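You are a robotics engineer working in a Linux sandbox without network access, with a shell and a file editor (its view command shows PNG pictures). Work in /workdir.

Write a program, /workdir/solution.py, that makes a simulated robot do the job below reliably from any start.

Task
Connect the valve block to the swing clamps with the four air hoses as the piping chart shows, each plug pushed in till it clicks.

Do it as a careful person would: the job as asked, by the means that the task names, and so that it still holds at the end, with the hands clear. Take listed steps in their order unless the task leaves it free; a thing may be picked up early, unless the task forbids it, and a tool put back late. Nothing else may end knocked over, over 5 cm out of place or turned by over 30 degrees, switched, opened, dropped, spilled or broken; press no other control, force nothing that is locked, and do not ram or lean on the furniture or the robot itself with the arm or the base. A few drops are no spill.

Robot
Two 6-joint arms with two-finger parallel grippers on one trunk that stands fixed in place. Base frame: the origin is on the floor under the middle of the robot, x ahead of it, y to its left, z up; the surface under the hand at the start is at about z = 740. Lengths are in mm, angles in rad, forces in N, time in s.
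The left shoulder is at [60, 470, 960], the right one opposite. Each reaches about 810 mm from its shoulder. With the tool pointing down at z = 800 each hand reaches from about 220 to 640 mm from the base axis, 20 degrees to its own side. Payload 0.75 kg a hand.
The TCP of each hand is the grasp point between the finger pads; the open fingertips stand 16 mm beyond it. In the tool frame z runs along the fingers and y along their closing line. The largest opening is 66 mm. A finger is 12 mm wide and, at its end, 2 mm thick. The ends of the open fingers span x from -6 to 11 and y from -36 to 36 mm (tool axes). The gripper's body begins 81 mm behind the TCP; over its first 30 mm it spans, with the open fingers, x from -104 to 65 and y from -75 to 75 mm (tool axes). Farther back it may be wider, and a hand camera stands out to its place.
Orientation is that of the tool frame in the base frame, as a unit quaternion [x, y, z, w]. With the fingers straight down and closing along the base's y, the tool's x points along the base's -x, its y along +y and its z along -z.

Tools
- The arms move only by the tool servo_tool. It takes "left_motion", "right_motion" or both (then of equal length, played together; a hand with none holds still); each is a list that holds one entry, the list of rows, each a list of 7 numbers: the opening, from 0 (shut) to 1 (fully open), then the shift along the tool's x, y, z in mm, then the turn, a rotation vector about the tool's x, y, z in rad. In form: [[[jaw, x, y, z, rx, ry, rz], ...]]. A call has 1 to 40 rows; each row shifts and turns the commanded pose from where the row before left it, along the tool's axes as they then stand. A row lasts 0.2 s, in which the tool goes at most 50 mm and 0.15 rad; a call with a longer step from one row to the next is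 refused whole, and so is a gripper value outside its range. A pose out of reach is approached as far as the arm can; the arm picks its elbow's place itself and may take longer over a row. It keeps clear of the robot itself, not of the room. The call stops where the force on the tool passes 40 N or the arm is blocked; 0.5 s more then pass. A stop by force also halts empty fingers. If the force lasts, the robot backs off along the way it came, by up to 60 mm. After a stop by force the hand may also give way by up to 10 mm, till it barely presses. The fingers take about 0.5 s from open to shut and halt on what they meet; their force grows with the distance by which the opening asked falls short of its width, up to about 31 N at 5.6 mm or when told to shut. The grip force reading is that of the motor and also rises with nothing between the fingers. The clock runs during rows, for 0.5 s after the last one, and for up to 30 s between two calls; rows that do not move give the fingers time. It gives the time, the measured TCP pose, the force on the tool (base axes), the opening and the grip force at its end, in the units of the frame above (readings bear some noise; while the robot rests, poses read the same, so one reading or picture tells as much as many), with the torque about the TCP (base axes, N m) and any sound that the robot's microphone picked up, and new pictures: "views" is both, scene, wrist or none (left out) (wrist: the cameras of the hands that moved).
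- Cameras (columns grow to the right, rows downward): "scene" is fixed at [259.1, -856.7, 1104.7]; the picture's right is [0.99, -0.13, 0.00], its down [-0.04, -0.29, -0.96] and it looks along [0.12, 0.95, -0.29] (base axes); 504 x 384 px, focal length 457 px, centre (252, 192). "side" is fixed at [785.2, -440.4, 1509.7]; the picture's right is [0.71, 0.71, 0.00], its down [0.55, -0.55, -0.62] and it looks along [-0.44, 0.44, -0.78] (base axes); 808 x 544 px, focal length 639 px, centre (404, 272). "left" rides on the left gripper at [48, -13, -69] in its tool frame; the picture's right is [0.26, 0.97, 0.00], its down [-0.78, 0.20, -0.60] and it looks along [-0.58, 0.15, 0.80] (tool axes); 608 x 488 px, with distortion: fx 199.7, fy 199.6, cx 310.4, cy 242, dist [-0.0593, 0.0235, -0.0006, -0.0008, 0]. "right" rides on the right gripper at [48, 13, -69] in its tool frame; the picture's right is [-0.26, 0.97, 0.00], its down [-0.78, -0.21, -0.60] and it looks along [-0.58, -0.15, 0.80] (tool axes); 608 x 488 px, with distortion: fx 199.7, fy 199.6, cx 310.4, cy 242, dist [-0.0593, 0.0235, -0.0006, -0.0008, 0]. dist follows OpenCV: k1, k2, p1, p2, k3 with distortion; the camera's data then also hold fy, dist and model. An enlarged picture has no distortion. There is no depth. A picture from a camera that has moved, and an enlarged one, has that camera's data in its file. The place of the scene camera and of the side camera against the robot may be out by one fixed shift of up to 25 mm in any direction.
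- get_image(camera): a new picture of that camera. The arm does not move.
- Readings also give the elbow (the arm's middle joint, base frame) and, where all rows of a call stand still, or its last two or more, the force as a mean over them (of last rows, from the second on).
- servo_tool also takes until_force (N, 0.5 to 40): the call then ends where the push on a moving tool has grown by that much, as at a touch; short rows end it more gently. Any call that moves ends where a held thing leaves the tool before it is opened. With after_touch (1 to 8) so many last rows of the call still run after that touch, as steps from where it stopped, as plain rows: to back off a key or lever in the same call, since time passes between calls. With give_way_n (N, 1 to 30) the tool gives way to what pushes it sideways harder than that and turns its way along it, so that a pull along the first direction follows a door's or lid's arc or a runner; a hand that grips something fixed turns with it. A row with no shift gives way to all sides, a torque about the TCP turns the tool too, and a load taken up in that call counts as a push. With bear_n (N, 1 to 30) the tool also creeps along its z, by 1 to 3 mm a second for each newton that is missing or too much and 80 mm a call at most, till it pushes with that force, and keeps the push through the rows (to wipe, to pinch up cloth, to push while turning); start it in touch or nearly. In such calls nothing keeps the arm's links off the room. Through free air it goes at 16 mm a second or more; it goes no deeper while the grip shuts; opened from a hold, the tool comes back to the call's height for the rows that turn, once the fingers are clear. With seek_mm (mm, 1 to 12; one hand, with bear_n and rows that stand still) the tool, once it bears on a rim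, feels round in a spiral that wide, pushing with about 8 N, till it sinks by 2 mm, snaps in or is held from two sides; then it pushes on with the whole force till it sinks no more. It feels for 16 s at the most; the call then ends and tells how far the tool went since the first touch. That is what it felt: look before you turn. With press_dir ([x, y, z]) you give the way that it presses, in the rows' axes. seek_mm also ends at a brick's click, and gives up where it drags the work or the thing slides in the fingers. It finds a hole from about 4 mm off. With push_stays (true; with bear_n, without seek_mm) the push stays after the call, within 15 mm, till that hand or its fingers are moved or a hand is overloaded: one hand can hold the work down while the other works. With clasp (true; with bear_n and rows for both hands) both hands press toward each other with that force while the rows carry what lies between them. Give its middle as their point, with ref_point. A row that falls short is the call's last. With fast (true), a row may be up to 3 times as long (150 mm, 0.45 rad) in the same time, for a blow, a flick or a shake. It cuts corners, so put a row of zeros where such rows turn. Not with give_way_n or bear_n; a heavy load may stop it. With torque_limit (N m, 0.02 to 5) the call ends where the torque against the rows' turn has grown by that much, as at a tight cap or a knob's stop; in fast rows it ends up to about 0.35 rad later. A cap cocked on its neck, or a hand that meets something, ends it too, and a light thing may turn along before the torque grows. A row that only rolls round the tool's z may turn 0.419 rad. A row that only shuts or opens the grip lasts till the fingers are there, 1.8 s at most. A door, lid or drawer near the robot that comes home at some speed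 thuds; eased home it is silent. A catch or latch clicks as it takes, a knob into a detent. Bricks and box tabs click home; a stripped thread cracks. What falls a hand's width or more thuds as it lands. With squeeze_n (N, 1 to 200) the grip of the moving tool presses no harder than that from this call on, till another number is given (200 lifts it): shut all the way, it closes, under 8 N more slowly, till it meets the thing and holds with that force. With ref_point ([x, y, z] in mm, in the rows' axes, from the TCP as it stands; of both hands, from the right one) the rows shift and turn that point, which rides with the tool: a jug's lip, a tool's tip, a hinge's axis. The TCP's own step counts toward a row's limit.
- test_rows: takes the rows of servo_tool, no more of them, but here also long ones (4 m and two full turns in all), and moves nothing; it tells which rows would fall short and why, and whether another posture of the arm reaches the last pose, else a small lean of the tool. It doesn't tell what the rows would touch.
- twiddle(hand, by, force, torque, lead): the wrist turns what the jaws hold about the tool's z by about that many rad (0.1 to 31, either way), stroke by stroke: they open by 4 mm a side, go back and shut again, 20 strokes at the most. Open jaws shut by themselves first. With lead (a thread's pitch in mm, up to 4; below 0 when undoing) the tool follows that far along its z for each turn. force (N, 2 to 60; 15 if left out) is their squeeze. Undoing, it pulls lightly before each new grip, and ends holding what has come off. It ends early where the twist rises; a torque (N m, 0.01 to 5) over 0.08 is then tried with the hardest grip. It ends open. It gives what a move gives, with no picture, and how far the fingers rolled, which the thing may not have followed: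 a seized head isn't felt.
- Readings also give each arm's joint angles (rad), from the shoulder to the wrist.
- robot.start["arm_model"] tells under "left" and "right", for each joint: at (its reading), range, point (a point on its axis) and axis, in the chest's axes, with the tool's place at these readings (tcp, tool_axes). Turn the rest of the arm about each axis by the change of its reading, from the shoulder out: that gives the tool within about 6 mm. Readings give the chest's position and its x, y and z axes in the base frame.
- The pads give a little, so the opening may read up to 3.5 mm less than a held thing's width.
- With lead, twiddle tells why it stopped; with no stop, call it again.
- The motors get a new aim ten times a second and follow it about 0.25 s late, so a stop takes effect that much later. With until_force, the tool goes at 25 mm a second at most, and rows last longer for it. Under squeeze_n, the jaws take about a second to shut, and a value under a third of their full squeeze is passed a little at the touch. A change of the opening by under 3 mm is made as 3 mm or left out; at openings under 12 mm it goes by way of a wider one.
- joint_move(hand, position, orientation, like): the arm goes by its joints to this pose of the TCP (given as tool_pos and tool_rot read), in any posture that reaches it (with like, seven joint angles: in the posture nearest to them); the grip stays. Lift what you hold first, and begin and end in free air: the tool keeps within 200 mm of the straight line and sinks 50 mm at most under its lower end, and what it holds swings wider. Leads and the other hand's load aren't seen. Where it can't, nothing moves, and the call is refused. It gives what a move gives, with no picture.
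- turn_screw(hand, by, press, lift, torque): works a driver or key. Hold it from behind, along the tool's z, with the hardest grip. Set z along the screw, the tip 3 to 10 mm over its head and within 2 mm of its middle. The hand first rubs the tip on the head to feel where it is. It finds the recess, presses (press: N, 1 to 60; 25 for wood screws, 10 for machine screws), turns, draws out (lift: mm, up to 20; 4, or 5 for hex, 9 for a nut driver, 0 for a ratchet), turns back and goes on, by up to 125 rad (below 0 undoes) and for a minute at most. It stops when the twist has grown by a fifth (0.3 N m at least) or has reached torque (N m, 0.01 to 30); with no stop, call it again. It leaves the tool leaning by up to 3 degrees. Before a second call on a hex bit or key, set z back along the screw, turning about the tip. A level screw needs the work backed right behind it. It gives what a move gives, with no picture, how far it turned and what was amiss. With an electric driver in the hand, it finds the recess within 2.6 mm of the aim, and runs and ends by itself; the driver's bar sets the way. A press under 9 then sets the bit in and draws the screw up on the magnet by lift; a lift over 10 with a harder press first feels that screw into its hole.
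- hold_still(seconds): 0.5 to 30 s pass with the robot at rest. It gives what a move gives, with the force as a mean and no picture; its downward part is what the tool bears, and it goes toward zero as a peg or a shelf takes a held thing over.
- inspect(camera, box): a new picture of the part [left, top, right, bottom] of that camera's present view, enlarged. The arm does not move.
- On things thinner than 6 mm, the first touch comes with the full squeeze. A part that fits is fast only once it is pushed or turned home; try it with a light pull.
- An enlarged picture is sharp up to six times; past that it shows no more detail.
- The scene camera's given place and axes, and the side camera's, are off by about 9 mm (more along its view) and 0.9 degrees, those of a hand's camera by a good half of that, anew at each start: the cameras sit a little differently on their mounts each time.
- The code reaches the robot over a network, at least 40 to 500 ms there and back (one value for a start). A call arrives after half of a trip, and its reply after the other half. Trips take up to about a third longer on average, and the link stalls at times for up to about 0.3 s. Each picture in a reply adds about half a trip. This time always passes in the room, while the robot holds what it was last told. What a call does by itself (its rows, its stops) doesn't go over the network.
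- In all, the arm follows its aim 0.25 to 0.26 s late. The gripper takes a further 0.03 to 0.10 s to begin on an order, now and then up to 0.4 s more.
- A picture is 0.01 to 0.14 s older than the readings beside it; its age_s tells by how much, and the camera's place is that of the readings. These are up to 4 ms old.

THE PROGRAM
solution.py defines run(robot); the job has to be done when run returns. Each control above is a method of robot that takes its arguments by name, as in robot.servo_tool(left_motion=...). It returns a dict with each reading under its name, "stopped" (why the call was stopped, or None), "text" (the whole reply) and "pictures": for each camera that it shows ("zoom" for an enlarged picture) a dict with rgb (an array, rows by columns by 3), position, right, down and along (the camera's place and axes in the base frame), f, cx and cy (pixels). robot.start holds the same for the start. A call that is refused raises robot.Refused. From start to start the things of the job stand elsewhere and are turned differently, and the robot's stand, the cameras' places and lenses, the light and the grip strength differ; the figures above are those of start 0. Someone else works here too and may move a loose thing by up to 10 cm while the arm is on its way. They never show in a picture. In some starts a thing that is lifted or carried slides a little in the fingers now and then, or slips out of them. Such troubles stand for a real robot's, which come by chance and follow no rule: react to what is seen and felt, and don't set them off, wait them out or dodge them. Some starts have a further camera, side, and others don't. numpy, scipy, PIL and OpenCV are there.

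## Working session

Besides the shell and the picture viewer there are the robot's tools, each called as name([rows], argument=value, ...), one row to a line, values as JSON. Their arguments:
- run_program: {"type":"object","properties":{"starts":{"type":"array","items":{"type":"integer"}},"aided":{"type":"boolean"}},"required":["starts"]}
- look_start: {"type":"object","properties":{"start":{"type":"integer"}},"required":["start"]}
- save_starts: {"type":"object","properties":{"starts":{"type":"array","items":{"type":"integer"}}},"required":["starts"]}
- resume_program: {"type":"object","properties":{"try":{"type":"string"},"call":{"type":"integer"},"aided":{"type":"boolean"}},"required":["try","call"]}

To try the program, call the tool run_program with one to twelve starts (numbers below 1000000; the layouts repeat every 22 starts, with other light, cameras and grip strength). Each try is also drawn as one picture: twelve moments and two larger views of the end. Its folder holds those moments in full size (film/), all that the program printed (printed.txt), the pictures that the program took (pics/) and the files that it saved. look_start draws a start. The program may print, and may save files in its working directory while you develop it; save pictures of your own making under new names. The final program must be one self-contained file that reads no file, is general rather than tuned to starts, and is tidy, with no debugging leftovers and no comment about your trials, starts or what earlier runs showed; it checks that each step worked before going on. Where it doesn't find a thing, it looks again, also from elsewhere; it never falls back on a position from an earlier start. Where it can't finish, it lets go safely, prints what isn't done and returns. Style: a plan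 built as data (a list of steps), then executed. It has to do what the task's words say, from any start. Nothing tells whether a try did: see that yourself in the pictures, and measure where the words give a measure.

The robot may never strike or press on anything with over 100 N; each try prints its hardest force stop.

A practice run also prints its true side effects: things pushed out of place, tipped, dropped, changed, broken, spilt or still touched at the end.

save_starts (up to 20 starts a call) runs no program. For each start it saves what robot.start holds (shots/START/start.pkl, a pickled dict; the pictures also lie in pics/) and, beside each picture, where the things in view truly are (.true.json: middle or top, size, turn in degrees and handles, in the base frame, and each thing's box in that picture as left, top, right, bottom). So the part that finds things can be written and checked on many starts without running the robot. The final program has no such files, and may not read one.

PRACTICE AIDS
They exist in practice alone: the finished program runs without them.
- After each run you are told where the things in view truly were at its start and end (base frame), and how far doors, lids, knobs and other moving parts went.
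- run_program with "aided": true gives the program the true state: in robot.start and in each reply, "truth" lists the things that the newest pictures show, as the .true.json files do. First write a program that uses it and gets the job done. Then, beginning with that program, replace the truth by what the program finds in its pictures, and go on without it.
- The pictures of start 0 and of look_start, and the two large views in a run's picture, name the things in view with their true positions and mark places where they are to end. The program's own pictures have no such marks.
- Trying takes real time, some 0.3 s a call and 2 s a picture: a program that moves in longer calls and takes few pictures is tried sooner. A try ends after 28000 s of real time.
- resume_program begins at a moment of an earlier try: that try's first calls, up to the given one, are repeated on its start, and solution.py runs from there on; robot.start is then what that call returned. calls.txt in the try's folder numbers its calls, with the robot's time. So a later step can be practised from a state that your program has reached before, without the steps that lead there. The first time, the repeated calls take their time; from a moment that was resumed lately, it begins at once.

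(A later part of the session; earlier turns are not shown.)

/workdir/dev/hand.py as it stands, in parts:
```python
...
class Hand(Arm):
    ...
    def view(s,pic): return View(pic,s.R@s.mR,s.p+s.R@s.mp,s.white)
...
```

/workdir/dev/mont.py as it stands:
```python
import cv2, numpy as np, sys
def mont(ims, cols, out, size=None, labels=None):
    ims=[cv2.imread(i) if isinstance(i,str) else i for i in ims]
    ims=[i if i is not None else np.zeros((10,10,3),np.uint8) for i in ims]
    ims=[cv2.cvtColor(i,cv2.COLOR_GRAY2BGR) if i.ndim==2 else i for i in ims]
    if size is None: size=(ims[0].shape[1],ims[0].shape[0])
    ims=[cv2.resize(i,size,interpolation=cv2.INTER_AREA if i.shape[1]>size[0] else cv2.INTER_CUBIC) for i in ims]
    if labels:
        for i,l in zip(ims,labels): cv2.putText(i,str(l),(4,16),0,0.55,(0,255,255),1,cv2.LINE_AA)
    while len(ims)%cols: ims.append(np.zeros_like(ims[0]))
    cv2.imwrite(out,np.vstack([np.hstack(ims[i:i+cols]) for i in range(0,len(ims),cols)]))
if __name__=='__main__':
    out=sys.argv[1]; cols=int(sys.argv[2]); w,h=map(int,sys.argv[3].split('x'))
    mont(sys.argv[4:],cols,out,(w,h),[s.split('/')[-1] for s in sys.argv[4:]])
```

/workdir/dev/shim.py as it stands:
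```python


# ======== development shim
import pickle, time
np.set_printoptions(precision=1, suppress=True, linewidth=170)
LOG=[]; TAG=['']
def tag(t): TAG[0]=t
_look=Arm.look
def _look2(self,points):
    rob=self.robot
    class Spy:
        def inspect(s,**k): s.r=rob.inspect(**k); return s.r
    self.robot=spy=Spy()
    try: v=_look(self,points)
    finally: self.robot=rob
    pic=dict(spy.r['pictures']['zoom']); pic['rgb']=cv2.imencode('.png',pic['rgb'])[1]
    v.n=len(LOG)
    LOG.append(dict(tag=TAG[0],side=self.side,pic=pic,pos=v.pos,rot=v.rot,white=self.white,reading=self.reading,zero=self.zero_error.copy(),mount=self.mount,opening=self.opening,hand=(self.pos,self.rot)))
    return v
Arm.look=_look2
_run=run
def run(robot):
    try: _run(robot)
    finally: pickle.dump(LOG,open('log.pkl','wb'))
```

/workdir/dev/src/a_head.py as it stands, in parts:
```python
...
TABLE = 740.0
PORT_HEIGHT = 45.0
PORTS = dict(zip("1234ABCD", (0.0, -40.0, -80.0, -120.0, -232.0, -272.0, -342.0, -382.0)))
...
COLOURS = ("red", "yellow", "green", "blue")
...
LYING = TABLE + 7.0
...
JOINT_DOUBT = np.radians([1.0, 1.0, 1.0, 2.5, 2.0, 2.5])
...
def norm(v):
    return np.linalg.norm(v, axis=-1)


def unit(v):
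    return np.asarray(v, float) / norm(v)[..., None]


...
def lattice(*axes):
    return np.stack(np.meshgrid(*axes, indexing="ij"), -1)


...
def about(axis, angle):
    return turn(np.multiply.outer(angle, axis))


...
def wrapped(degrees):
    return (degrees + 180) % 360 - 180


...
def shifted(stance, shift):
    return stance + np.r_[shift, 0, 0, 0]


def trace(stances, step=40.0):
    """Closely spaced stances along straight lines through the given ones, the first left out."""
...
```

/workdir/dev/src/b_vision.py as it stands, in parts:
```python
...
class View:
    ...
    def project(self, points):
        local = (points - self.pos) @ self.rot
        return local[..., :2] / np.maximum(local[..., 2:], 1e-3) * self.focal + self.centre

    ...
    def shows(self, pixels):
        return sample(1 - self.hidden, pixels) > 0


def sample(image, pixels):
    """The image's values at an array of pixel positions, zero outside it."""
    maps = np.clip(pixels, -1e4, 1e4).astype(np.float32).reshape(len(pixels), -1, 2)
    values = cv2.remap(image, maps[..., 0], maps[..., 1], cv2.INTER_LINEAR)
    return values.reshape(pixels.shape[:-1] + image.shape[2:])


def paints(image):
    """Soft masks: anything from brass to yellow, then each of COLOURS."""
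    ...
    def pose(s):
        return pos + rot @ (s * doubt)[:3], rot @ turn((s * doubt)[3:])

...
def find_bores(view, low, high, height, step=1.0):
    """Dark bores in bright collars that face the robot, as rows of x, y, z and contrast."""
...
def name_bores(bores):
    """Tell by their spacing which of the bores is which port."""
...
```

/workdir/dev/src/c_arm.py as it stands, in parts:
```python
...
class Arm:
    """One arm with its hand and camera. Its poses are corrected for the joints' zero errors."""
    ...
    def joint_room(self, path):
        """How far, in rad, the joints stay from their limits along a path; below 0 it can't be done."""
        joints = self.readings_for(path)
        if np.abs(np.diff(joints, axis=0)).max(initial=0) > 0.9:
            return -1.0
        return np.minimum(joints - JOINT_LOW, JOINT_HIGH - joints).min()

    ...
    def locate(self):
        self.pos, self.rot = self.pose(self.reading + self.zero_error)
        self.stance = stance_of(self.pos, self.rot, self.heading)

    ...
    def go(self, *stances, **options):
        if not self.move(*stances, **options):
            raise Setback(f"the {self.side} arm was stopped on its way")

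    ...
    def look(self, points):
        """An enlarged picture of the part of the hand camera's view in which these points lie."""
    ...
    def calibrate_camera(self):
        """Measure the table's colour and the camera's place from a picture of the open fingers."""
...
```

run_program(starts=[3,14])

```text
start 3: the program ran to its end; ended at 48 s after 36 calls; force stops 0; side effects: none; picture: runs/020_start3/film.png
truly, at the start (base frame, mm): red air hose middle [314.0, -65.0, 743.0]; red hose plug middle [326.0, 179.0, 747.0], turned 11.0 degrees; red hose plug middle [302.0, -310.0, 747.0], turned 14.0 degrees; blue air hose middle [345.0, -177.0, 744.0]; blue hose plug middle [286.0, 58.0, 747.0], turned -66.0 degrees; blue hose plug middle [365.0, -422.0, 747.0], turned 24.0 degrees; yellow air hose middle [429.0, -176.0, 745.0]; yellow hose plug middle [392.0, 65.0, 747.0], turned 39.0 degrees; yellow hose plug middle [491.0, -413.0, 747.0], turned -74.0 degrees; green air hose middle [480.0, -205.0, 743.0]; green hose plug middle [473.0, 36.0, 747.0], turned -169.0 degrees; green hose plug middle [436.0, -445.0, 747.0], turned 152.0 degrees
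truly, at the end (base frame, mm): red air hose middle [314.0, -65.0, 743.0]; red hose plug middle [326.0, 179.0, 747.0], turned 11.0 degrees; red hose plug middle [302.0, -310.0, 747.0], turned 14.0 degrees; blue air hose middle [345.0, -177.0, 744.0]; blue hose plug middle [286.0, 58.0, 747.0], turned -66.0 degrees; blue hose plug middle [365.0, -422.0, 747.0], turned 24.0 degrees; yellow air hose middle [429.0, -176.0, 745.0]; yellow hose plug middle [392.0, 65.0, 747.0], turned 39.0 degrees; yellow hose plug middle [491.0, -413.0, 747.0], turned -74.0 degrees; green air hose middle [480.0, -205.0, 743.0]; green hose plug middle [473.0, 36.0, 747.0], turned -169.0 degrees; green hose plug middle [436.0, -445.0, 747.0], turned 152.0 degrees
204.8  875.   -55.    35.     0. ] room 0.26 err [-3.1  1.5 -1.9  0.7 -0.3 -1.1] ABCD
skip [ 360.6 -334.8  875.    20.    35.    25. ] -1.0
right [ 300.6 -304.8  955.   -20.    55.   -20. ] room 0.19 err [ 0.7  0.   2.7 -0.4  0.1  1. ] ABCD
right [ 370.6 -304.8  865.   -35.    35.    25. ] room 0.01 err [-0.2 -1.7 -1.9  0.1 -0.1 -0.6] ABCD
[230. 100. 745.  90.  30.   0.] 0.3167196767535985 {'stopped': None, 'text': "left hand would fall short: row 1 (row 1: the arm would meet the robot's body; short by 64.0 mm and 0.332 rad; no clear posture reaches the last pose from here; it does with the tool turned by [0.0, 0.227, 0.122] rad about the base axes)", 'left hand would fall short': "row 1 (row 1: the arm would meet the robot's body; short by 64.0 mm and 0.332 rad; no clear posture reaches the last pose from here; it does with the tool turned by [0.0, 0.227, 0.122] rad about the base axes)", 'pictures': {}}
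[230. 300. 745.   0.  30.   0.] -0.22920634834073716 {'stopped': None, 'text': "left hand would fall short: row 1 (row 1: the arm would meet the robot's body; short by 52.0 mm and 0.017 rad; no clear posture reaches the last pose from here; it does with the tool turned by [0.0, 0.524, -0.017] rad about the base axes)", 'left hand would fall short': "row 1 (row 1: the arm would meet the robot's body; short by 52.0 mm and 0.017 rad; no clear posture reaches the last pose from here; it does with the tool turned by [0.0, 0.524, -0.017] rad about the base axes)", 'pictures': {}}
[230. 100. 745.  90.  30.  25.] 0.18079137673372797 {'stopped': None, 'text': 'every row is in reach', 'every row is in reach': '', 'pictures': {}}
[230. 100. 745.  90.  30. -25.] 0.334245846746223 {'stopped': None, 'text': "left hand would fall short: row 1 (row 1: the arm would meet the robot's body; short by 88.0 mm and 0.489 rad; no clear posture reaches the last pose from here)", 'left hand would fall short': "row 1 (row 1: the arm would meet the robot's body; short by 88.0 mm and 0.489 rad; no clear posture reaches the last pose from here)", 'pictures': {}}
[ 500. -100.  745.   90.   30.    0.] -0.45 {'stopped': None, 'text': 'left hand would fall short: row 1 (row 1: joint 2 at its end (1 is at the shoulder); short by 200.0 mm and 0.646 rad; no clear posture reaches the last pose from here)', 'left hand would fall short': 'row 1 (row 1: joint 2 at its end (1 is at the shoulder); short by 200.0 mm and 0.646 rad; no clear posture reaches the last pose from here)', 'pictures': {}}

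start 14: the program ran to its end; ended at 53 s after 34 calls; force stops 0; side effects: none; picture: runs/020_start14/film.png
truly, at the start (base frame, mm): red air hose middle [471.0, -86.0, 743.0]; red hose plug middle [441.0, 158.0, 747.0], turned 61.0 degrees; red hose plug middle [501.0, -330.0, 747.0], turned 41.0 degrees; blue air hose middle [326.0, -210.0, 743.0]; blue hose plug middle [314.0, 34.0, 747.0], turned 27.0 degrees; blue hose plug middle [342.0, -456.0, 747.0], turned 52.0 degrees; yellow air hose middle [459.0, -163.0, 743.0]; yellow hose plug middle [427.0, 80.0, 747.0], turned 56.0 degrees; yellow hose plug middle [495.0, -406.0, 747.0], turned 142.0 degrees; green air hose middle [437.0, -258.0, 743.0]; green hose plug middle [387.0, -17.0, 747.0], turned 164.0 degrees; green hose plug middle [488.0, -498.0, 747.0], turned 166.0 degrees
truly, at the end (base frame, mm): red air hose middle [471.0, -86.0, 743.0]; red hose plug middle [441.0, 158.0, 747.0], turned 61.0 degrees; red hose plug middle [501.0, -330.0, 747.0], turned 41.0 degrees; blue air hose middle [326.0, -210.0, 743.0]; blue hose plug middle [314.0, 34.0, 747.0], turned 27.0 degrees; blue hose plug middle [342.0, -456.0, 747.0], turned 52.0 degrees; yellow air hose middle [459.0, -163.0, 743.0]; yellow hose plug middle [427.0, 80.0, 747.0], turned 56.0 degrees; yellow hose plug middle [495.0, -406.0, 747.0], turned 142.0 degrees; green air hose middle [437.0, -258.0, 743.0]; green hose plug middle [387.0, -17.0, 747.0], turned 164.0 degrees; green hose plug middle [488.0, -498.0, 747.0], turned 166.0 degrees
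0.5  0.5] ABCD
right [ 390.  -266.6  875.   -55.    35.     0. ] room 0.18 err [-1.9  2.5  2.5  0.6 -0.  -0.4] ABCD
skip [ 380.  -396.6  875.    20.    35.    25. ] -1.0
right [ 320.  -366.6  955.   -20.    55.   -20. ] room 0.03 err [ 0.6 -1.1  2.6 -0.6  0.4  1.1] ABCD
skip [ 390.  -366.6  865.   -35.    35.    25. ] -0.07472067545810379
[230. 100. 745.  90.  30.   0.] 0.3173121233384317 {'stopped': None, 'text': "left hand would fall short: row 1 (row 1: the arm would meet the robot's body; short by 63.0 mm and 0.332 rad; no clear posture reaches the last pose from here; it does with the tool turned by [0.0, 0.227, 0.122] rad about the base axes)", 'left hand would fall short': "row 1 (row 1: the arm would meet the robot's body; short by 63.0 mm and 0.332 rad; no clear posture reaches the last pose from here; it does with the tool turned by [0.0, 0.227, 0.122] rad about the base axes)", 'pictures': {}}
[230. 300. 745.   0.  30.   0.] -0.22915277874576567 {'stopped': None, 'text': "left hand would fall short: row 1 (row 1: the arm would meet the robot's body; short by 52.0 mm and 0.017 rad; no clear posture reaches the last pose from here; it does with the tool turned by [0.0, 0.524, -0.017] rad about the base axes)", 'left hand would fall short': "row 1 (row 1: the arm would meet the robot's body; short by 52.0 mm and 0.017 rad; no clear posture reaches the last pose from here; it does with the tool turned by [0.0, 0.524, -0.017] rad about the base axes)", 'pictures': {}}
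[230. 100. 745.  90.  30.  25.] 0.18123773430043721 {'stopped': None, 'text': 'every row is in reach', 'every row is in reach': '', 'pictures': {}}
[230. 100. 745.  90.  30. -25.] 0.3349976059616004 {'stopped': None, 'text': "left hand would fall short: row 1 (row 1: the arm would meet the robot's body; short by 87.0 mm and 0.489 rad; no clear posture reaches the last pose from here)", 'left hand would fall short': "row 1 (row 1: the arm would meet the robot's body; short by 87.0 mm and 0.489 rad; no clear posture reaches the last pose from here)", 'pictures': {}}
[ 500. -100.  745.   90.   30.    0.] -0.45 {'stopped': None, 'text': 'left hand would fall short: row 1 (row 1: joint 2 at its end (1 is at the shoulder); short by 200.0 mm and 0.646 rad; no clear posture reaches the last pose from here)', 'left hand would fall short': 'row 1 (row 1: joint 2 at its end (1 is at the shoulder); short by 200.0 mm and 0.646 rad; no clear posture reaches the last pose from here)', 'pictures': {}}
```

```bash
cd /workdir; grep -v "^\[" runs/020_start3/printed.txt runs/020_start14/printed.txt | cut -c1-200; python3 dev/mont.py v/a.png 4 486x390 runs/020_start14/pics/*zoom.png
```

```text
runs/020_start3/printed.txt:left fingers 0.9868421052631579 [123.9 116.4 107.3]
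runs/020_start3/printed.txt:right fingers 0.993421052631579 [109.7 101.7  94.8]
runs/020_start3/printed.txt:left [330.  60. 880.   0.  42.   0.] room 0.53 err [ 0.7  2.8 -3.8  0.  -0.2  1. ] 1234
runs/020_start3/printed.txt:left [425.5  -7.8 855.    0.   35.    0. ] room 0.41 err [ 0.5  0.6 -1.9  0.6 -0.2 -0.1] 1234
runs/020_start3/printed.txt:skip [385.5 -77.8 875.   55.   35.    0. ] -0.45
runs/020_start3/printed.txt:skip [375.5  52.2 875.  -20.   35.  -25. ] -0.0601647712077267
runs/020_start3/printed.txt:left [315.5  22.2 955.   20.   55.   20. ] room 0.26 err [-1.9 -2.4 -0.9 -0.3  0.1  0.1] 1234
runs/020_start3/printed.txt:left [385.5  22.2 865.   35.   35.  -25. ] room 0.28 err [ 3.1  1.6  0.9 -0.1 -0.1 -0.1] 
runs/020_start3/printed.txt:right [ 330. -220.  880.    0.   42.    0.] room 0.14 err [ 0.4  0.4 -2.9  0.4 -0.2 -1. ] 4ABCD
runs/020_start3/printed.txt:right [ 410.6 -274.8  855.     0.    35.     0. ] room 0.16 err [-0.7 -2.4 -1.1 -0.5  0.   0.4] ABCD
runs/020_start3/printed.txt:right [ 370.6 -204.8  875.   -55.    35.     0. ] room 0.26 err [-3.1  1.5 -1.9  0.7 -0.3 -1.1] ABCD
runs/020_start3/printed.txt:skip [ 360.6 -334.8  875.    20.    35.    25. ] -1.0
runs/020_start3/printed.txt:right [ 300.6 -304.8  955.   -20.    55.   -20. ] room 0.19 err [ 0.7  0.   2.7 -0.4  0.1  1. ] ABCD
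runs/020_start3/printed.txt:right [ 370.6 -304.8  865.   -35.    35.    25. ] room 0.01 err [-0.2 -1.7 -1.9  0.1 -0.1 -0.6] ABCD
runs/020_start14/printed.txt:left fingers 0.9940306136482641 [111.9 105.2  97.4]
runs/020_start14/printed.txt:right fingers 0.9585238204974877 [116.  109.6 100.1]
runs/020_start14/printed.txt:left [330.  60. 880.   0.  42.   0.] room 0.52 err [ 1.   2.2 -3.1 -0.1  0.2  1. ] 1234
runs/020_start14/printed.txt:left [449.5 -41.5 855.    0.   35.    0. ] room 0.14 err [ 1.2  1.6 -5.   0.3 -0.3  0.2] 1234
runs/020_start14/printed.txt:skip [ 409.5 -111.5  875.    55.    35.     0. ] -0.45
runs/020_start14/printed.txt:left [399.5  18.5 875.  -20.   35.  -25. ] room 0.01 err [ 1.2 -1.7  4.  -0.3  0.2 -0.1] 1234
runs/020_start14/printed.txt:skip [339.5 -11.5 955.   20.   55.   20. ] -0.3586224930461862
runs/020_start14/printed.txt:left [409.5 -11.5 865.   35.   35.  -25. ] room 0.08 err [ 0.4 -0.5  1.4 -0.3  0.6 -0.8] 1234
runs/020_start14/printed.txt:right [ 330. -220.  880.    0.   42.    0.] room 0.14 err [ 0.8 -3.4 -0.4 -0.1 -0.1 -0.9] 234ABCD
runs/020_start14/printed.txt:right [ 430.  -336.6  855.     0.    35.     0. ] room 0.11 err [-0.6  0.6 -4.4 -0.4 -0.5  0.5] ABCD
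runs/020_start14/printed.txt:right [ 390.  -266.6  875.   -55.    35.     0. ] room 0.18 err [-1.9  2.5  2.5  0.6 -0.  -0.4] ABCD
runs/020_start14/printed.txt:skip [ 380.  -396.6  875.    20.    35.    25. ] -1.0
runs/020_start14/printed.txt:right [ 320.  -366.6  955.   -20.    55.   -20. ] room 0.03 err [ 0.6 -1.1  2.6 -0.6  0.4  1.1] ABCD
runs/020_start14/printed.txt:skip [ 390.  -366.6  865.   -35.    35.    25. ] -0.07472067545810379
```

View /workdir/v/a.png

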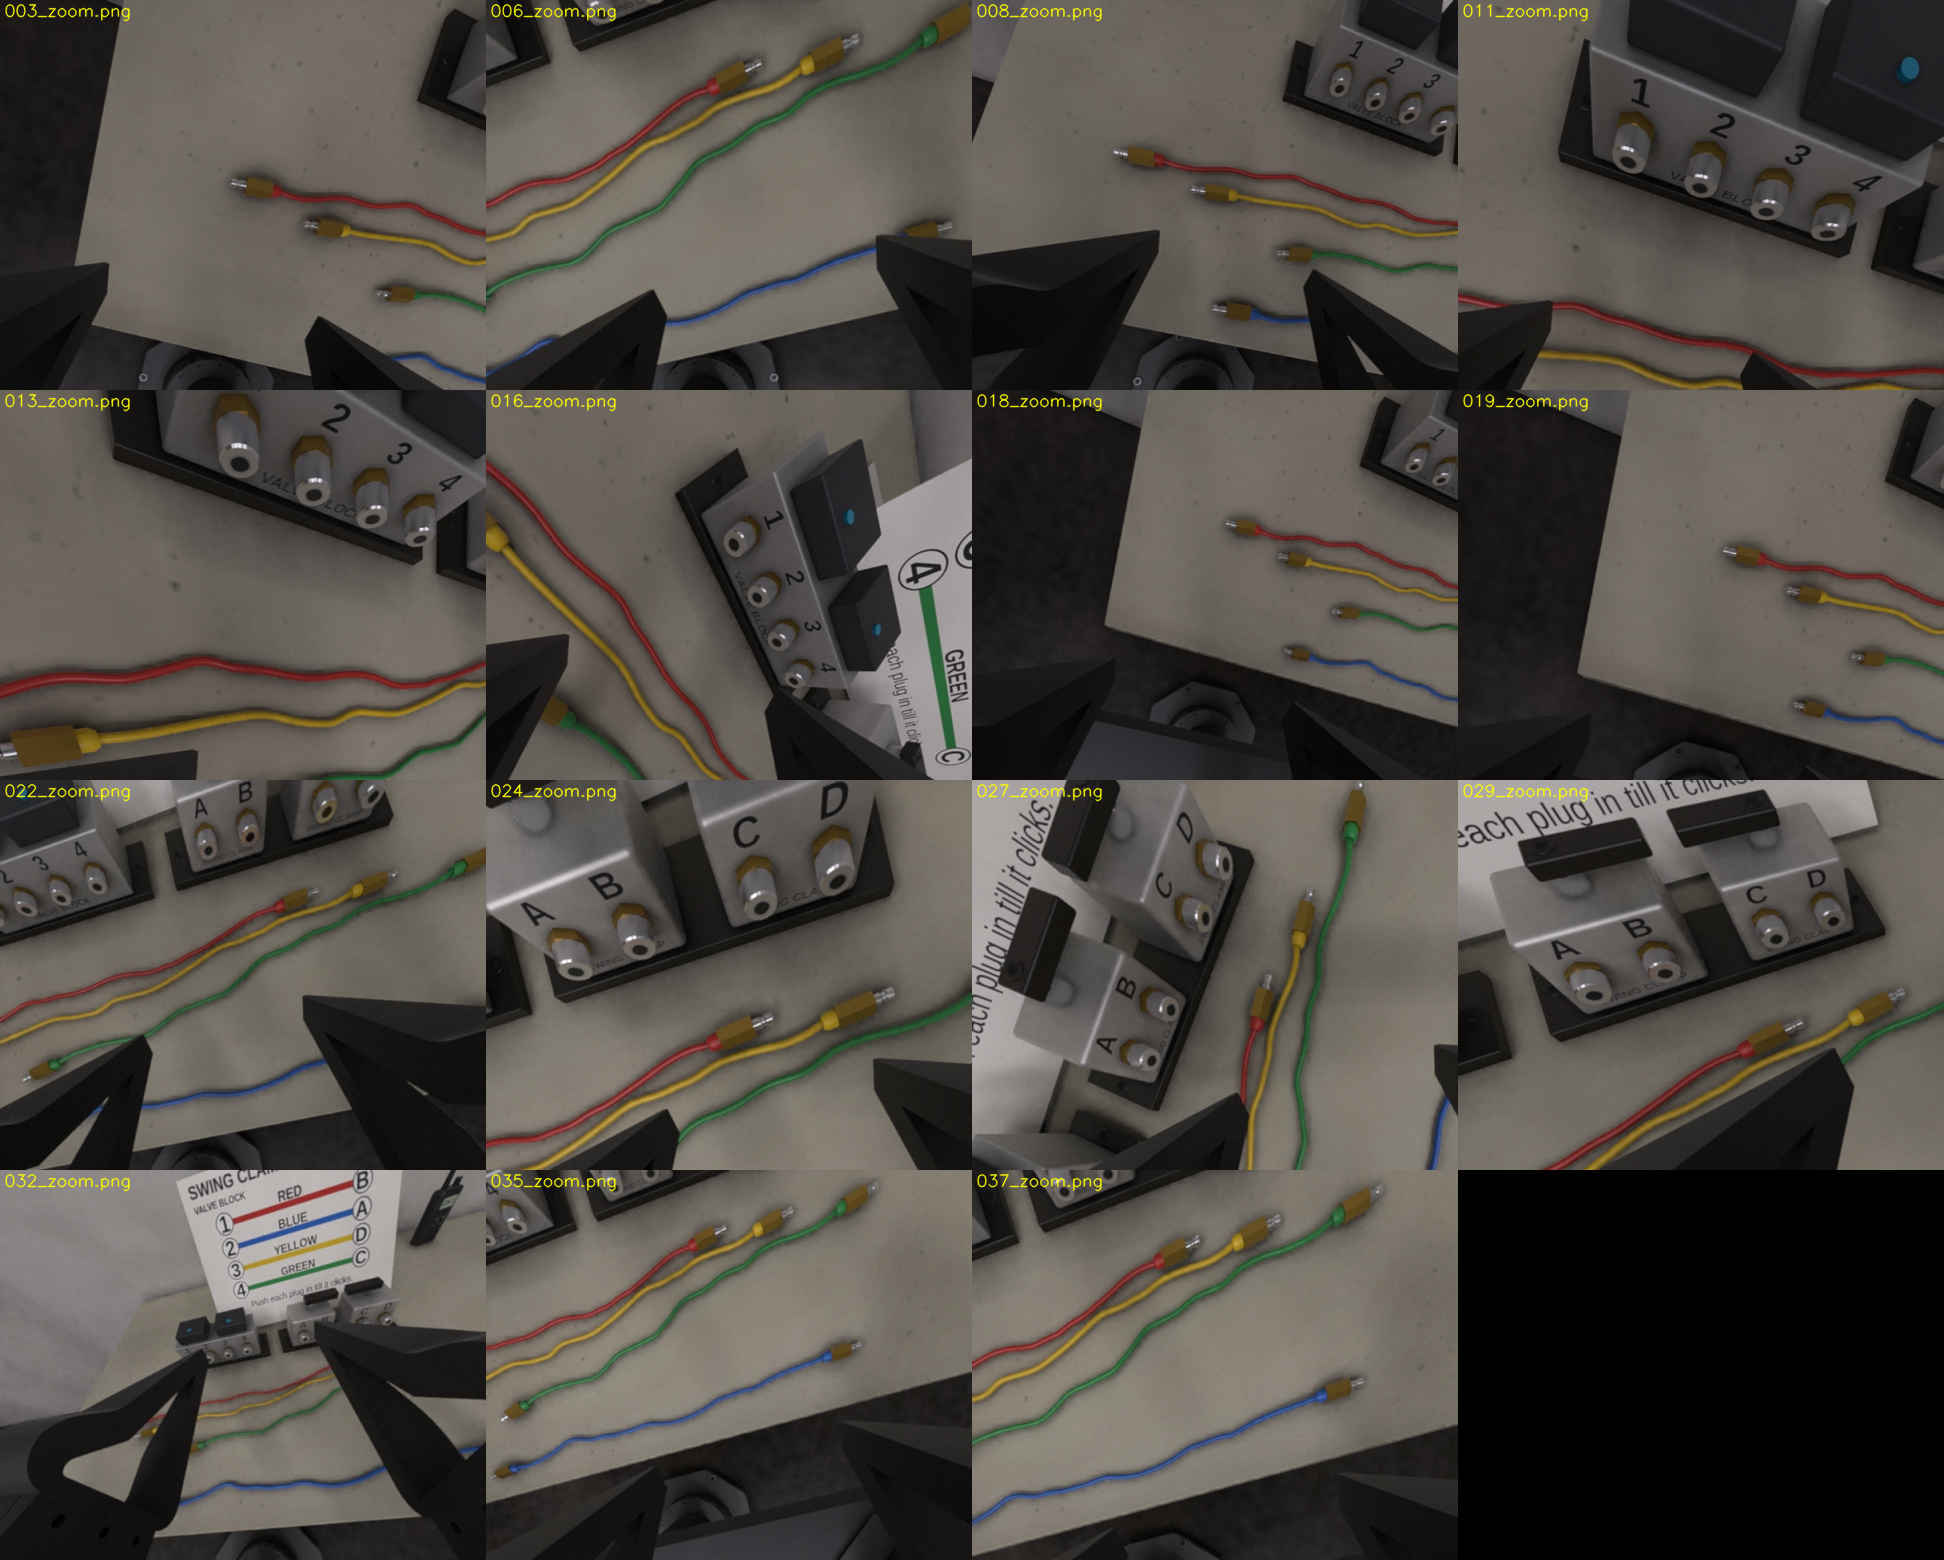

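```bash
cd /workdir/dev/src; cat >> b_vision.py <<'E'
Plug = namedtuple("Plug", "pos heading colour score")


def find_plugs(view, low, high, step=2):
    """Plugs that lie on the table within a rectangle, best first; pos is the hexagon's middle."""
    points = lattice(np.arange(low[0], high[0]), np.arange(low[1], high[1]), [LYING])[:, :, 0]
    pixels = view.project(points)
    masks = paints(sample(view.image, pixels))
    seeds = np.argwhere(((cv2.blur(masks[..., 0], (11, 11)) > 0.55) & view.shows(pixels))[::step, ::step]) * step
    if not len(seeds):
        return []
    masks = cv2.blur(np.dstack([masks, masks.max(2)]), (2, 2), anchor=(0, 0))
    parts = [lattice([-10, -6, -2, 2, 6, 10], [-5.5, -2, 2, 5.5]), lattice([-8, -4, 0, 4, 8], [-10.5, 10.5]),
             lattice([14.5, 17, 20, 23, 26], [-5, -2, 2, 5]), lattice([-14.5, -17, -19.5], [-2.5, 0, 2.5])]
    best = np.zeros((len(seeds), 3))
    for heading in range(0, 360, 4):
        axes = about(Z, np.radians(heading))[:2, :2]
        body, flanks, nipple, boot = (sample(masks, (seeds[:, None] - 0.5 + part.reshape(-1, 2) @ axes.T)[..., ::-1]).mean(1)
                                      for part in parts)
        score = (body[:, 0] ** 2 * (1 - 0.8 * flanks[:, 0]) * (1 - nipple[:, 0]) * (1 - 0.6 * nipple[:, 5])
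                 * boot[:, 1:5].max(1))
        better = score > best[:, 0]
        best[better] = np.c_[score, np.full(len(seeds), heading), boot[:, 1:5].argmax(1)][better]
    plugs = []
    for i in np.argsort(-best[:, 0]):
        pos, (score, heading, colour) = points[tuple(seeds[i])], best[i]
        if score > 0.12 and all(norm(pos - plug.pos) > 13 for plug in plugs):
            plugs.append(Plug(pos, wrapped(heading), COLOURS[int(colour)], score))
    return plugs


E
cat > ../x1.py <<'E'
PORT_VIEWS = [(-90, 30, 70, 0, 35, 0), (-120, -20, 80, 45, 35, -20), (-130, 70, 80, 30, 25, -20), (-200, 80, 170, 10, 55, -10),
              (-110, 40, 130, 20, 35, 15), (-130, 100, 80, -10, 40, -20)]
def adjust(arms, sightings, origin):
    def misses(x):
        out=[x[:12]/np.tile(JOINT_DOUBT,2), [(x[14]-TABLE-PORT_HEIGHT)/1.0, x[15]/0.01]]
        for arm,reading,names,rays in sightings:
            pos,rot=arm.pose(reading+x[:12].reshape(2,6)[arms.index(arm)])
            ports=x[12:15]+np.outer([PORTS[n] for n in names],about(Z,x[15])@Y)
            out+=[np.cross((ports-pos)@rot-arm.mount[0],rays).ravel()/0.7,(pos-arm.pose(reading)[0])/12]
        return np.concatenate(out)
    r=least_squares(misses,np.r_[np.zeros(12),origin,0],loss='soft_l1',x_scale=np.r_[[.01]*12,1,1,1,.01])
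    return r
def run(robot):
    arms=[Arm(robot,'left'),Arm(robot,'right')]
    S=lambda *a:np.array(a,float)
    L,R=arms
    for a,y in zip(arms,(200,-320)): a.go(S(360,y,1000,90*a.sign,0,0),S(340,y,950,10*a.sign,25,0)); a.calibrate_camera()
    R.go(S(330,-180,890,-10,45,0)); lo,hi=(390,-420),(600,60); tag('first')
    n=name_bores(find_bores(R.look(lattice([lo[0],hi[0]],[lo[1],hi[1]],[785.])),lo,hi,785.)); print(''.join(n))
    o=np.mean([p-PORTS[k]*Y for k,p in n.items()],0); R.go(S(340,-380,950,-10,25,0))
    sight=[]
    for a in arms:
        mid=o+(-60 if a.sign>0 else -307)*Y
        a.go(S(o[0]-110,mid[1]+50*a.sign,900,10*a.sign,25,0)); tag('fingers'); print(a.side,'fingers',a.calibrate_camera(),a.white)
        for d in PORT_VIEWS:
            st=shifted(np.array(d,float)*[1,a.sign,1,a.sign,1,a.sign],mid); lo,hi=mid[:2]-[50,130],mid[:2]+[50,130]
            room=a.joint_room(trace([a.stance,st]))
            if room<0: print('skip',d,room); continue
            a.go(st); tag('ports%d'%PORT_VIEWS.index(d)); v=a.look(lattice([lo[0],hi[0]],[lo[1],hi[1]],[785.]))
            n=name_bores(find_bores(v,lo,hi,785.,.5)); print(a.side,d,'room %.2f'%room,''.join(n))
            if n: sight.append((a,a.reading,list(n),unit(np.array(list(n.values()))-v.pos)@a.rot))
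        if a.sign<0:
            a.go(S(o[0]-130,o[1]-240,950,-5,70,0)); tag('chart'); a.look(lattice([o[0]+220],[o[1]-480,o[1]+100],[790,1000]))
        a.go(S(max(o[0]-235,240),o[1]+(90 if a.sign>0 else -390),970,10*a.sign,28,0))
    r=adjust(arms,sight,o); print(np.degrees(r.x[:12]),r.x[12:15],np.degrees(r.x[15]),r.cost); o=r.x[12:15]
    for a,z in zip(arms,r.x[:12].reshape(2,6)):
        a.zero_error=z; a.locate(); y=a.pos[1]
        tag('over'); v=a.look(lattice([o[0]-250,o[0]+30],[y-230,y+230],[747.]))
        print(a.side,[(p.colour,p.pos[:2],round(p.score,2)) for p in find_plugs(v,(o[0]-280,y-300),(o[0]+10,y+300))])
    print('done')
E
cd /workdir; cat dev/src/a_head.py dev/src/b_vision.py dev/src/c_arm.py dev/x1.py dev/shim.py > solution.py; python3 -c "import solution"
```

```text
(no output)
```

run_program(starts=[0,1,2,4,5,6,7,8,9,10,12,14])

```text
start 0: the program ran to its end; ended at 47 s after 37 calls; force stops 0; side effects: none; picture: runs/021_start0/film.png
truly, at the start (base frame, mm): red air hose middle [419.0, -2.0, 743.0]; red hose plug middle [458.0, 240.0, 747.0], turned 63.0 degrees; red hose plug middle [381.0, -244.0, 747.0], turned 33.0 degrees; blue air hose middle [336.0, -2.0, 745.0]; blue hose plug middle [371.0, 239.0, 747.0], turned 44.0 degrees; blue hose plug middle [281.0, -242.0, 747.0], turned -95.0 degrees; yellow air hose middle [452.0, -127.0, 744.0]; yellow hose plug middle [410.0, 114.0, 747.0], turned -71.0 degrees; yellow hose plug middle [475.0, -371.0, 747.0], turned 70.0 degrees; green air hose middle [310.0, -125.0, 743.0]; green hose plug middle [306.0, 118.0, 747.0], turned -174.0 degrees; green hose plug middle [317.0, -368.0, 747.0], turned 158.0 degrees
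truly, at the end (base frame, mm): red air hose middle [419.0, -2.0, 743.0]; red hose plug middle [458.0, 240.0, 747.0], turned 63.0 degrees; red hose plug middle [381.0, -244.0, 747.0], turned 33.0 degrees; blue air hose middle [336.0, -2.0, 745.0]; blue hose plug middle [371.0, 239.0, 747.0], turned 44.0 degrees; blue hose plug middle [281.0, -242.0, 747.0], turned -95.0 degrees; yellow air hose middle [452.0, -127.0, 744.0]; yellow hose plug middle [410.0, 114.0, 747.0], turned -71.0 degrees; yellow hose plug middle [475.0, -371.0, 747.0], turned 70.0 degrees; green air hose middle [310.0, -125.0, 743.0]; green hose plug middle [306.0, 118.0, 747.0], turned -174.0 degrees; green hose plug middle [317.0, -368.0, 747.0], turned 158.0 degrees
fingers 0.993421052631579 [97.2 96.8 89.7]
right (-90, 30, 70, 0, 35, 0) room 0.24 ABCD
right (-120, -20, 80, 45, 35, -20) room 0.27 ABCD
right (-130, 70, 80, 30, 25, -20) room 0.06 ABCD
skip (-200, 80, 170, 10, 55, -10) -0.1072971388256363
right (-110, 40, 130, 20, 35, 15) room 0.14 ABCD
skip (-130, 100, 80, -10, 40, -20) -1.0
[-1.9  0.4 -0.5  3.4  0.1  1.9  0.5 -1.   1.4 -0.9  0.2 -1.7] [489.1  81.2 784.1] -0.7019241543979208 26.031650099763112
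left [('yellow', array([405.1, 113.8]), np.float64(0.97)), ('red', array([453.1, 239.8]), np.float64(0.95)), ('blue', array([367.1, 239.8]), np.float64(0.94)), ('green', array([301.1, 117.8]), np.float64(0.93)), ('yellow', array([411.1, 101.8]), np.float64(0.32)), ('yellow', array([433.1, -96.2]), np.float64(0.2)), ('yellow', array([413.1,  83.8]), np.float64(0.19)), ('red', array([423.1,  59.8]), np.float64(0.17)), ('yellow', array([437.1,   7.8]), np.float64(0.17)), ('red', array([431.1,  27.8]), np.float64(0.17)), ('yellow', array([427.1, -34.2]), np.float64(0.16)), ('yellow', array([437.1, -68.2]), np.float64(0.15)), ('yellow', array([429.1, -18.2]), np.float64(0.14)), ('yellow', array([437.1, -82.2]), np.float64(0.13)), ('yellow', array([431.1,  41.8]), np.float64(0.13)), ('yellow', array([429.1, -48.2]), np.float64(0.13))]
right [('yellow', array([ 459.1, -370. ]), np.float64(0.99)), ('red', array([ 369.1, -244. ]), np.float64(0.95)), ('green', array([ 305.1, -368. ]), np.float64(0.94)), ('blue', array([ 271.1, -240. ]), np.float64(0.93)), ('yellow', array([ 459.1, -356. ]), np.float64(0.36)), ('yellow', array([ 453.1, -344. ]), np.float64(0.24)), ('yellow', array([427.1, -44. ]), np.float64(0.19)), ('yellow', array([435.1, -88. ]), np.float64(0.18)), ('yellow', array([425.1, -60. ]), np.float64(0.18)), ('yellow', array([ 451.1, -330. ]), np.float64(0.17)), ('yellow', array([ 451.1, -210. ]), np.float64(0.16)), ('yellow', array([433.1, -74. ]), np.float64(0.16)), ('yellow', array([ 457.1, -284. ]), np.float64(0.15)), ('yellow', array([ 429.1, -138. ]), np.float64(0.15)), ('yellow', array([ 451.1, -314. ]), np.float64(0.14)), ('yellow', array([ 447.1, -246. ]), np.float64(0.14)), ('yellow', array([ 433.1, -158. ]), np.float64(0.13)), ('yellow', array([ 449.1, -260.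 ]), np.float64(0.13)), ('yellow', array([ 457.1, -298. ]), np.float64(0.13)), ('yellow', array([ 429.1, -124. ]), np.float64(0.13)), ('yellow', array([ 447.1, -192. ]), np.float64(0.13)), ('yellow', array([ 437.1, -174. ]), np.float64(0.12))]
done

start 1: the program ran to its end; ended at 56 s after 39 calls; force stops 0; side effects: none; picture: runs/021_start1/film.png
truly, at the start (base frame, mm): red air hose middle [330.0, -16.0, 744.0]; red hose plug middle [331.0, 229.0, 747.0], turned 1.0 degrees; red hose plug middle [332.0, -261.0, 747.0], turned -89.0 degrees; blue air hose middle [346.0, -188.0, 744.0]; blue hose plug middle [405.0, 49.0, 747.0], turned -103.0 degrees; blue hose plug middle [289.0, -427.0, 747.0], turned -4.0 degrees; yellow air hose middle [357.0, -91.0, 746.0]; yellow hose plug middle [363.0, 148.0, 747.0], turned -105.0 degrees; yellow hose plug middle [400.0, -329.0, 747.0], turned 74.0 degrees; green air hose middle [403.0, 2.0, 743.0]; green hose plug middle [392.0, 248.0, 747.0], turned 131.0 degrees; green hose plug middle [434.0, -241.0, 747.0], turned 146.0 degrees; piping chart middle [710.0, 53.0, 873.0], turned -102.0 degrees
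truly, at the end (base frame, mm): red air hose middle [330.0, -16.0, 744.0]; red hose plug middle [331.0, 229.0, 747.0], turned 1.0 degrees; red hose plug middle [332.0, -261.0, 747.0], turned -89.0 degrees; blue air hose middle [346.0, -188.0, 744.0]; blue hose plug middle [405.0, 49.0, 747.0], turned -103.0 degrees; blue hose plug middle [289.0, -427.0, 747.0], turned -4.0 degrees; yellow air hose middle [357.0, -91.0, 746.0]; yellow hose plug middle [363.0, 148.0, 747.0], turned -105.0 degrees; yellow hose plug middle [400.0, -329.0, 747.0], turned 74.0 degrees; green air hose middle [403.0, 2.0, 743.0]; green hose plug middle [392.0, 248.0, 747.0], turned 131.0 degrees; green hose plug middle [434.0, -241.0, 747.0], turned 146.0 degrees
left (-130, 100, 80, -10, 40, -20) room 0.02 1234
right fingers 0.9605263157894737 [95.7 89.8 79.1]
right (-90, 30, 70, 0, 35, 0) room 0.36 ABCD
right (-120, -20, 80, 45, 35, -20) room 0.40 ABCD
right (-130, 70, 80, 30, 25, -20) room 0.16 ABCD
right (-200, 80, 170, 10, 55, -10) room 0.08 ABCD
right (-110, 40, 130, 20, 35, 15) room 0.17 ABCD
skip (-130, 100, 80, -10, 40, -20) -0.16856298549788207
[ 1.6 -0.7  0.3 -3.9  2.6  3.5 -0.5 -0.2  0.1  3.3 -0.3 -0.4] [442.3 137.4 784.3] -0.03317015202102474 20.391230124459774
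left [('yellow', array([358.3, 158. ]), np.float64(0.99)), ('red', array([328.3, 238. ]), np.float64(0.91)), ('green', array([388.3, 258. ]), np.float64(0.89)), ('blue', array([400.3,  62. ]), np.float64(0.79)), ('yellow', array([352.3, 144. ]), np.float64(0.25)), ('yellow', array([322.3,  16. ]), np.float64(0.21)), ('yellow', array([352.3, 128. ]), np.float64(0.19)), ('yellow', array([336.3,  46. ]), np.float64(0.19)), ('red', array([342.3,  92. ]), np.float64(0.19)), ('yellow', array([328.3, -32. ]), np.float64(0.18)), ('yellow', array([340.3, 106. ]), np.float64(0.17)), ('yellow', array([322.3,   2. ]), np.float64(0.16)), ('red', array([330.3, -18. ]), np.float64(0.16)), ('yellow', array([326.3,  30. ]), np.float64(0.16)), ('yellow', array([336.3,  80. ]), np.float64(0.14)), ('yellow', array([340.3,  64. ]), np.float64(0.14))]
right [('red', array([ 328.3, -255. ]), np.float64(0.98)), ('yellow', array([ 396.3, -325. ]), np.float64(0.98)), ('green', array([ 430.3, -235. ]), np.float64(0.96)), ('blue', array([ 284.3, -423. ]), np.float64(0.93)), ('yellow', array([ 396.3, -311. ]), np.float64(0.34)), ('yellow', array([336.3,  45. ]), np.float64(0.24)), ('yellow', array([ 388.3, -295. ]), np.float64(0.22)), ('yellow', array([324.3,  15. ]), np.float64(0.18)), ('yellow', array([332.3, -49. ]), np.float64(0.18)), ('blue', array([ 344.3, -109. ]), np.float64(0.16)), ('blue', array([ 364.3, -149. ]), np.float64(0.15)), ('yellow', array([320.3,  -9. ]), np.float64(0.15)), ('yellow', array([334.3,  31. ]), np.float64(0.14)), ('yellow', array([ 372.3, -163. ]), np.float64(0.14)), ('yellow', array([330.3, -81. ]), np.float64(0.14)), ('yellow', array([328.3, -65. ]), np.float64(0.14)), ('blue', array([ 358.3, -137. ]), np.float64(0.14)), ('yellow', array([ 388.3, -235. ]), np.float64(0.14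)), ('yellow', array([322.3, -27. ]), np.float64(0.14)), ('yellow', array([ 386.3, -281. ]), np.float64(0.14)), ('blue', array([ 352.3, -123. ]), np.float64(0.13))]
done

start 2: the program ran to its end; ended at 54 s after 35 calls; force stops 0; side effects: none; picture: runs/021_start2/film.png
truly, at the start (base frame, mm): red air hose middle [387.0, -65.0, 744.0]; red hose plug middle [402.0, 180.0, 747.0], turned 78.0 degrees; red hose plug middle [367.0, -310.0, 747.0], turned -95.0 degrees; blue air hose middle [307.0, -239.0, 743.0]; blue hose plug middle [266.0, 2.0, 747.0], turned 34.0 degrees; blue hose plug middle [351.0, -481.0, 747.0], turned 59.0 degrees; yellow air hose middle [470.0, -25.0, 743.0]; yellow hose plug middle [468.0, 221.0, 747.0], turned 49.0 degrees; yellow hose plug middle [476.0, -270.0, 747.0], turned 135.0 degrees; green air hose middle [374.0, -224.0, 743.0]; green hose plug middle [314.0, 13.0, 747.0], turned -165.0 degrees; green hose plug middle [436.0, -460.0, 747.0], turned -152.0 degrees; piping chart middle [740.0, -178.0, 873.0], turned -85.0 degrees
truly, at the end (base frame, mm): red air hose middle [387.0, -65.0, 744.0]; red hose plug middle [402.0, 180.0, 747.0], turned 78.0 degrees; red hose plug middle [367.0, -310.0, 747.0], turned -95.0 degrees; blue air hose middle [307.0, -239.0, 743.0]; blue hose plug middle [266.0, 2.0, 747.0], turned 34.0 degrees; blue hose plug middle [351.0, -481.0, 747.0], turned 59.0 degrees; yellow air hose middle [470.0, -25.0, 743.0]; yellow hose plug middle [468.0, 221.0, 747.0], turned 49.0 degrees; yellow hose plug middle [476.0, -270.0, 747.0], turned 135.0 degrees; green air hose middle [374.0, -224.0, 743.0]; green hose plug middle [314.0, 13.0, 747.0], turned -165.0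 degrees; green hose plug middle [436.0, -460.0, 747.0], turned -152.0 degrees
1234ABCD
left fingers 1.0 [108.1  96.1  81.6]
left (-90, 30, 70, 0, 35, 0) room 0.50 1234
left (-120, -20, 80, 45, 35, -20) room 0.05 1234
left (-130, 70, 80, 30, 25, -20) room 0.41 1234
left (-200, 80, 170, 10, 55, -10) room 0.71 1234
skip (-110, 40, 130, 20, 35, 15) -0.009160427888075695
left (-130, 100, 80, -10, 40, -20) room 0.11 1234
right fingers 0.9868421052631579 [99.5 95.2 84.9]
right (-90, 30, 70, 0, 35, 0) room 0.21 ABCD
right (-120, -20, 80, 45, 35, -20) room 0.23 ABCD
right (-130, 70, 80, 30, 25, -20) room 0.04 ABCD
skip (-200, 80, 170, 10, 55, -10) -0.186565596000698
right (-110, 40, 130, 20, 35, 15) room 0.12 ABCD
skip (-130, 100, 80, -10, 40, -20) -1.0
[ 0.1  0.2 -0.5  0.   0.4 -1.6 -1.  -0.3  0.1  3.3 -0.5  1. ] [494.5  34.3 784.9] -0.12525871265394112 9.695576903234844
left [('yellow', array([464.5, 223.7]), np.float64(1.0)), ('red', array([398.5, 183.7]), np.float64(0.95)), ('blue', array([266.5,   3.7]), np.float64(0.82)), ('yellow', array([466.5, 209.7]), np.float64(0.33)), ('yellow', array([462.5, 195.7]), np.float64(0.23)), ('yellow', array([ 468.5, -128.3]), np.float64(0.2)), ('yellow', array([310.5,  25.7]), np.float64(0.18)), ('yellow', array([452.5,  63.7]), np.float64(0.17)), ('yellow', array([466.5, 109.7]), np.float64(0.17)), ('yellow', array([460.5,  35.7]), np.float64(0.17)), ('yellow', array([470.5, -84.3]), np.float64(0.16)), ('yellow', array([452.5,   7.7]), np.float64(0.15)), ('yellow', array([454.5,  81.7]), np.float64(0.15)), ('yellow', array([452.5, -10.3]), np.float64(0.14))]
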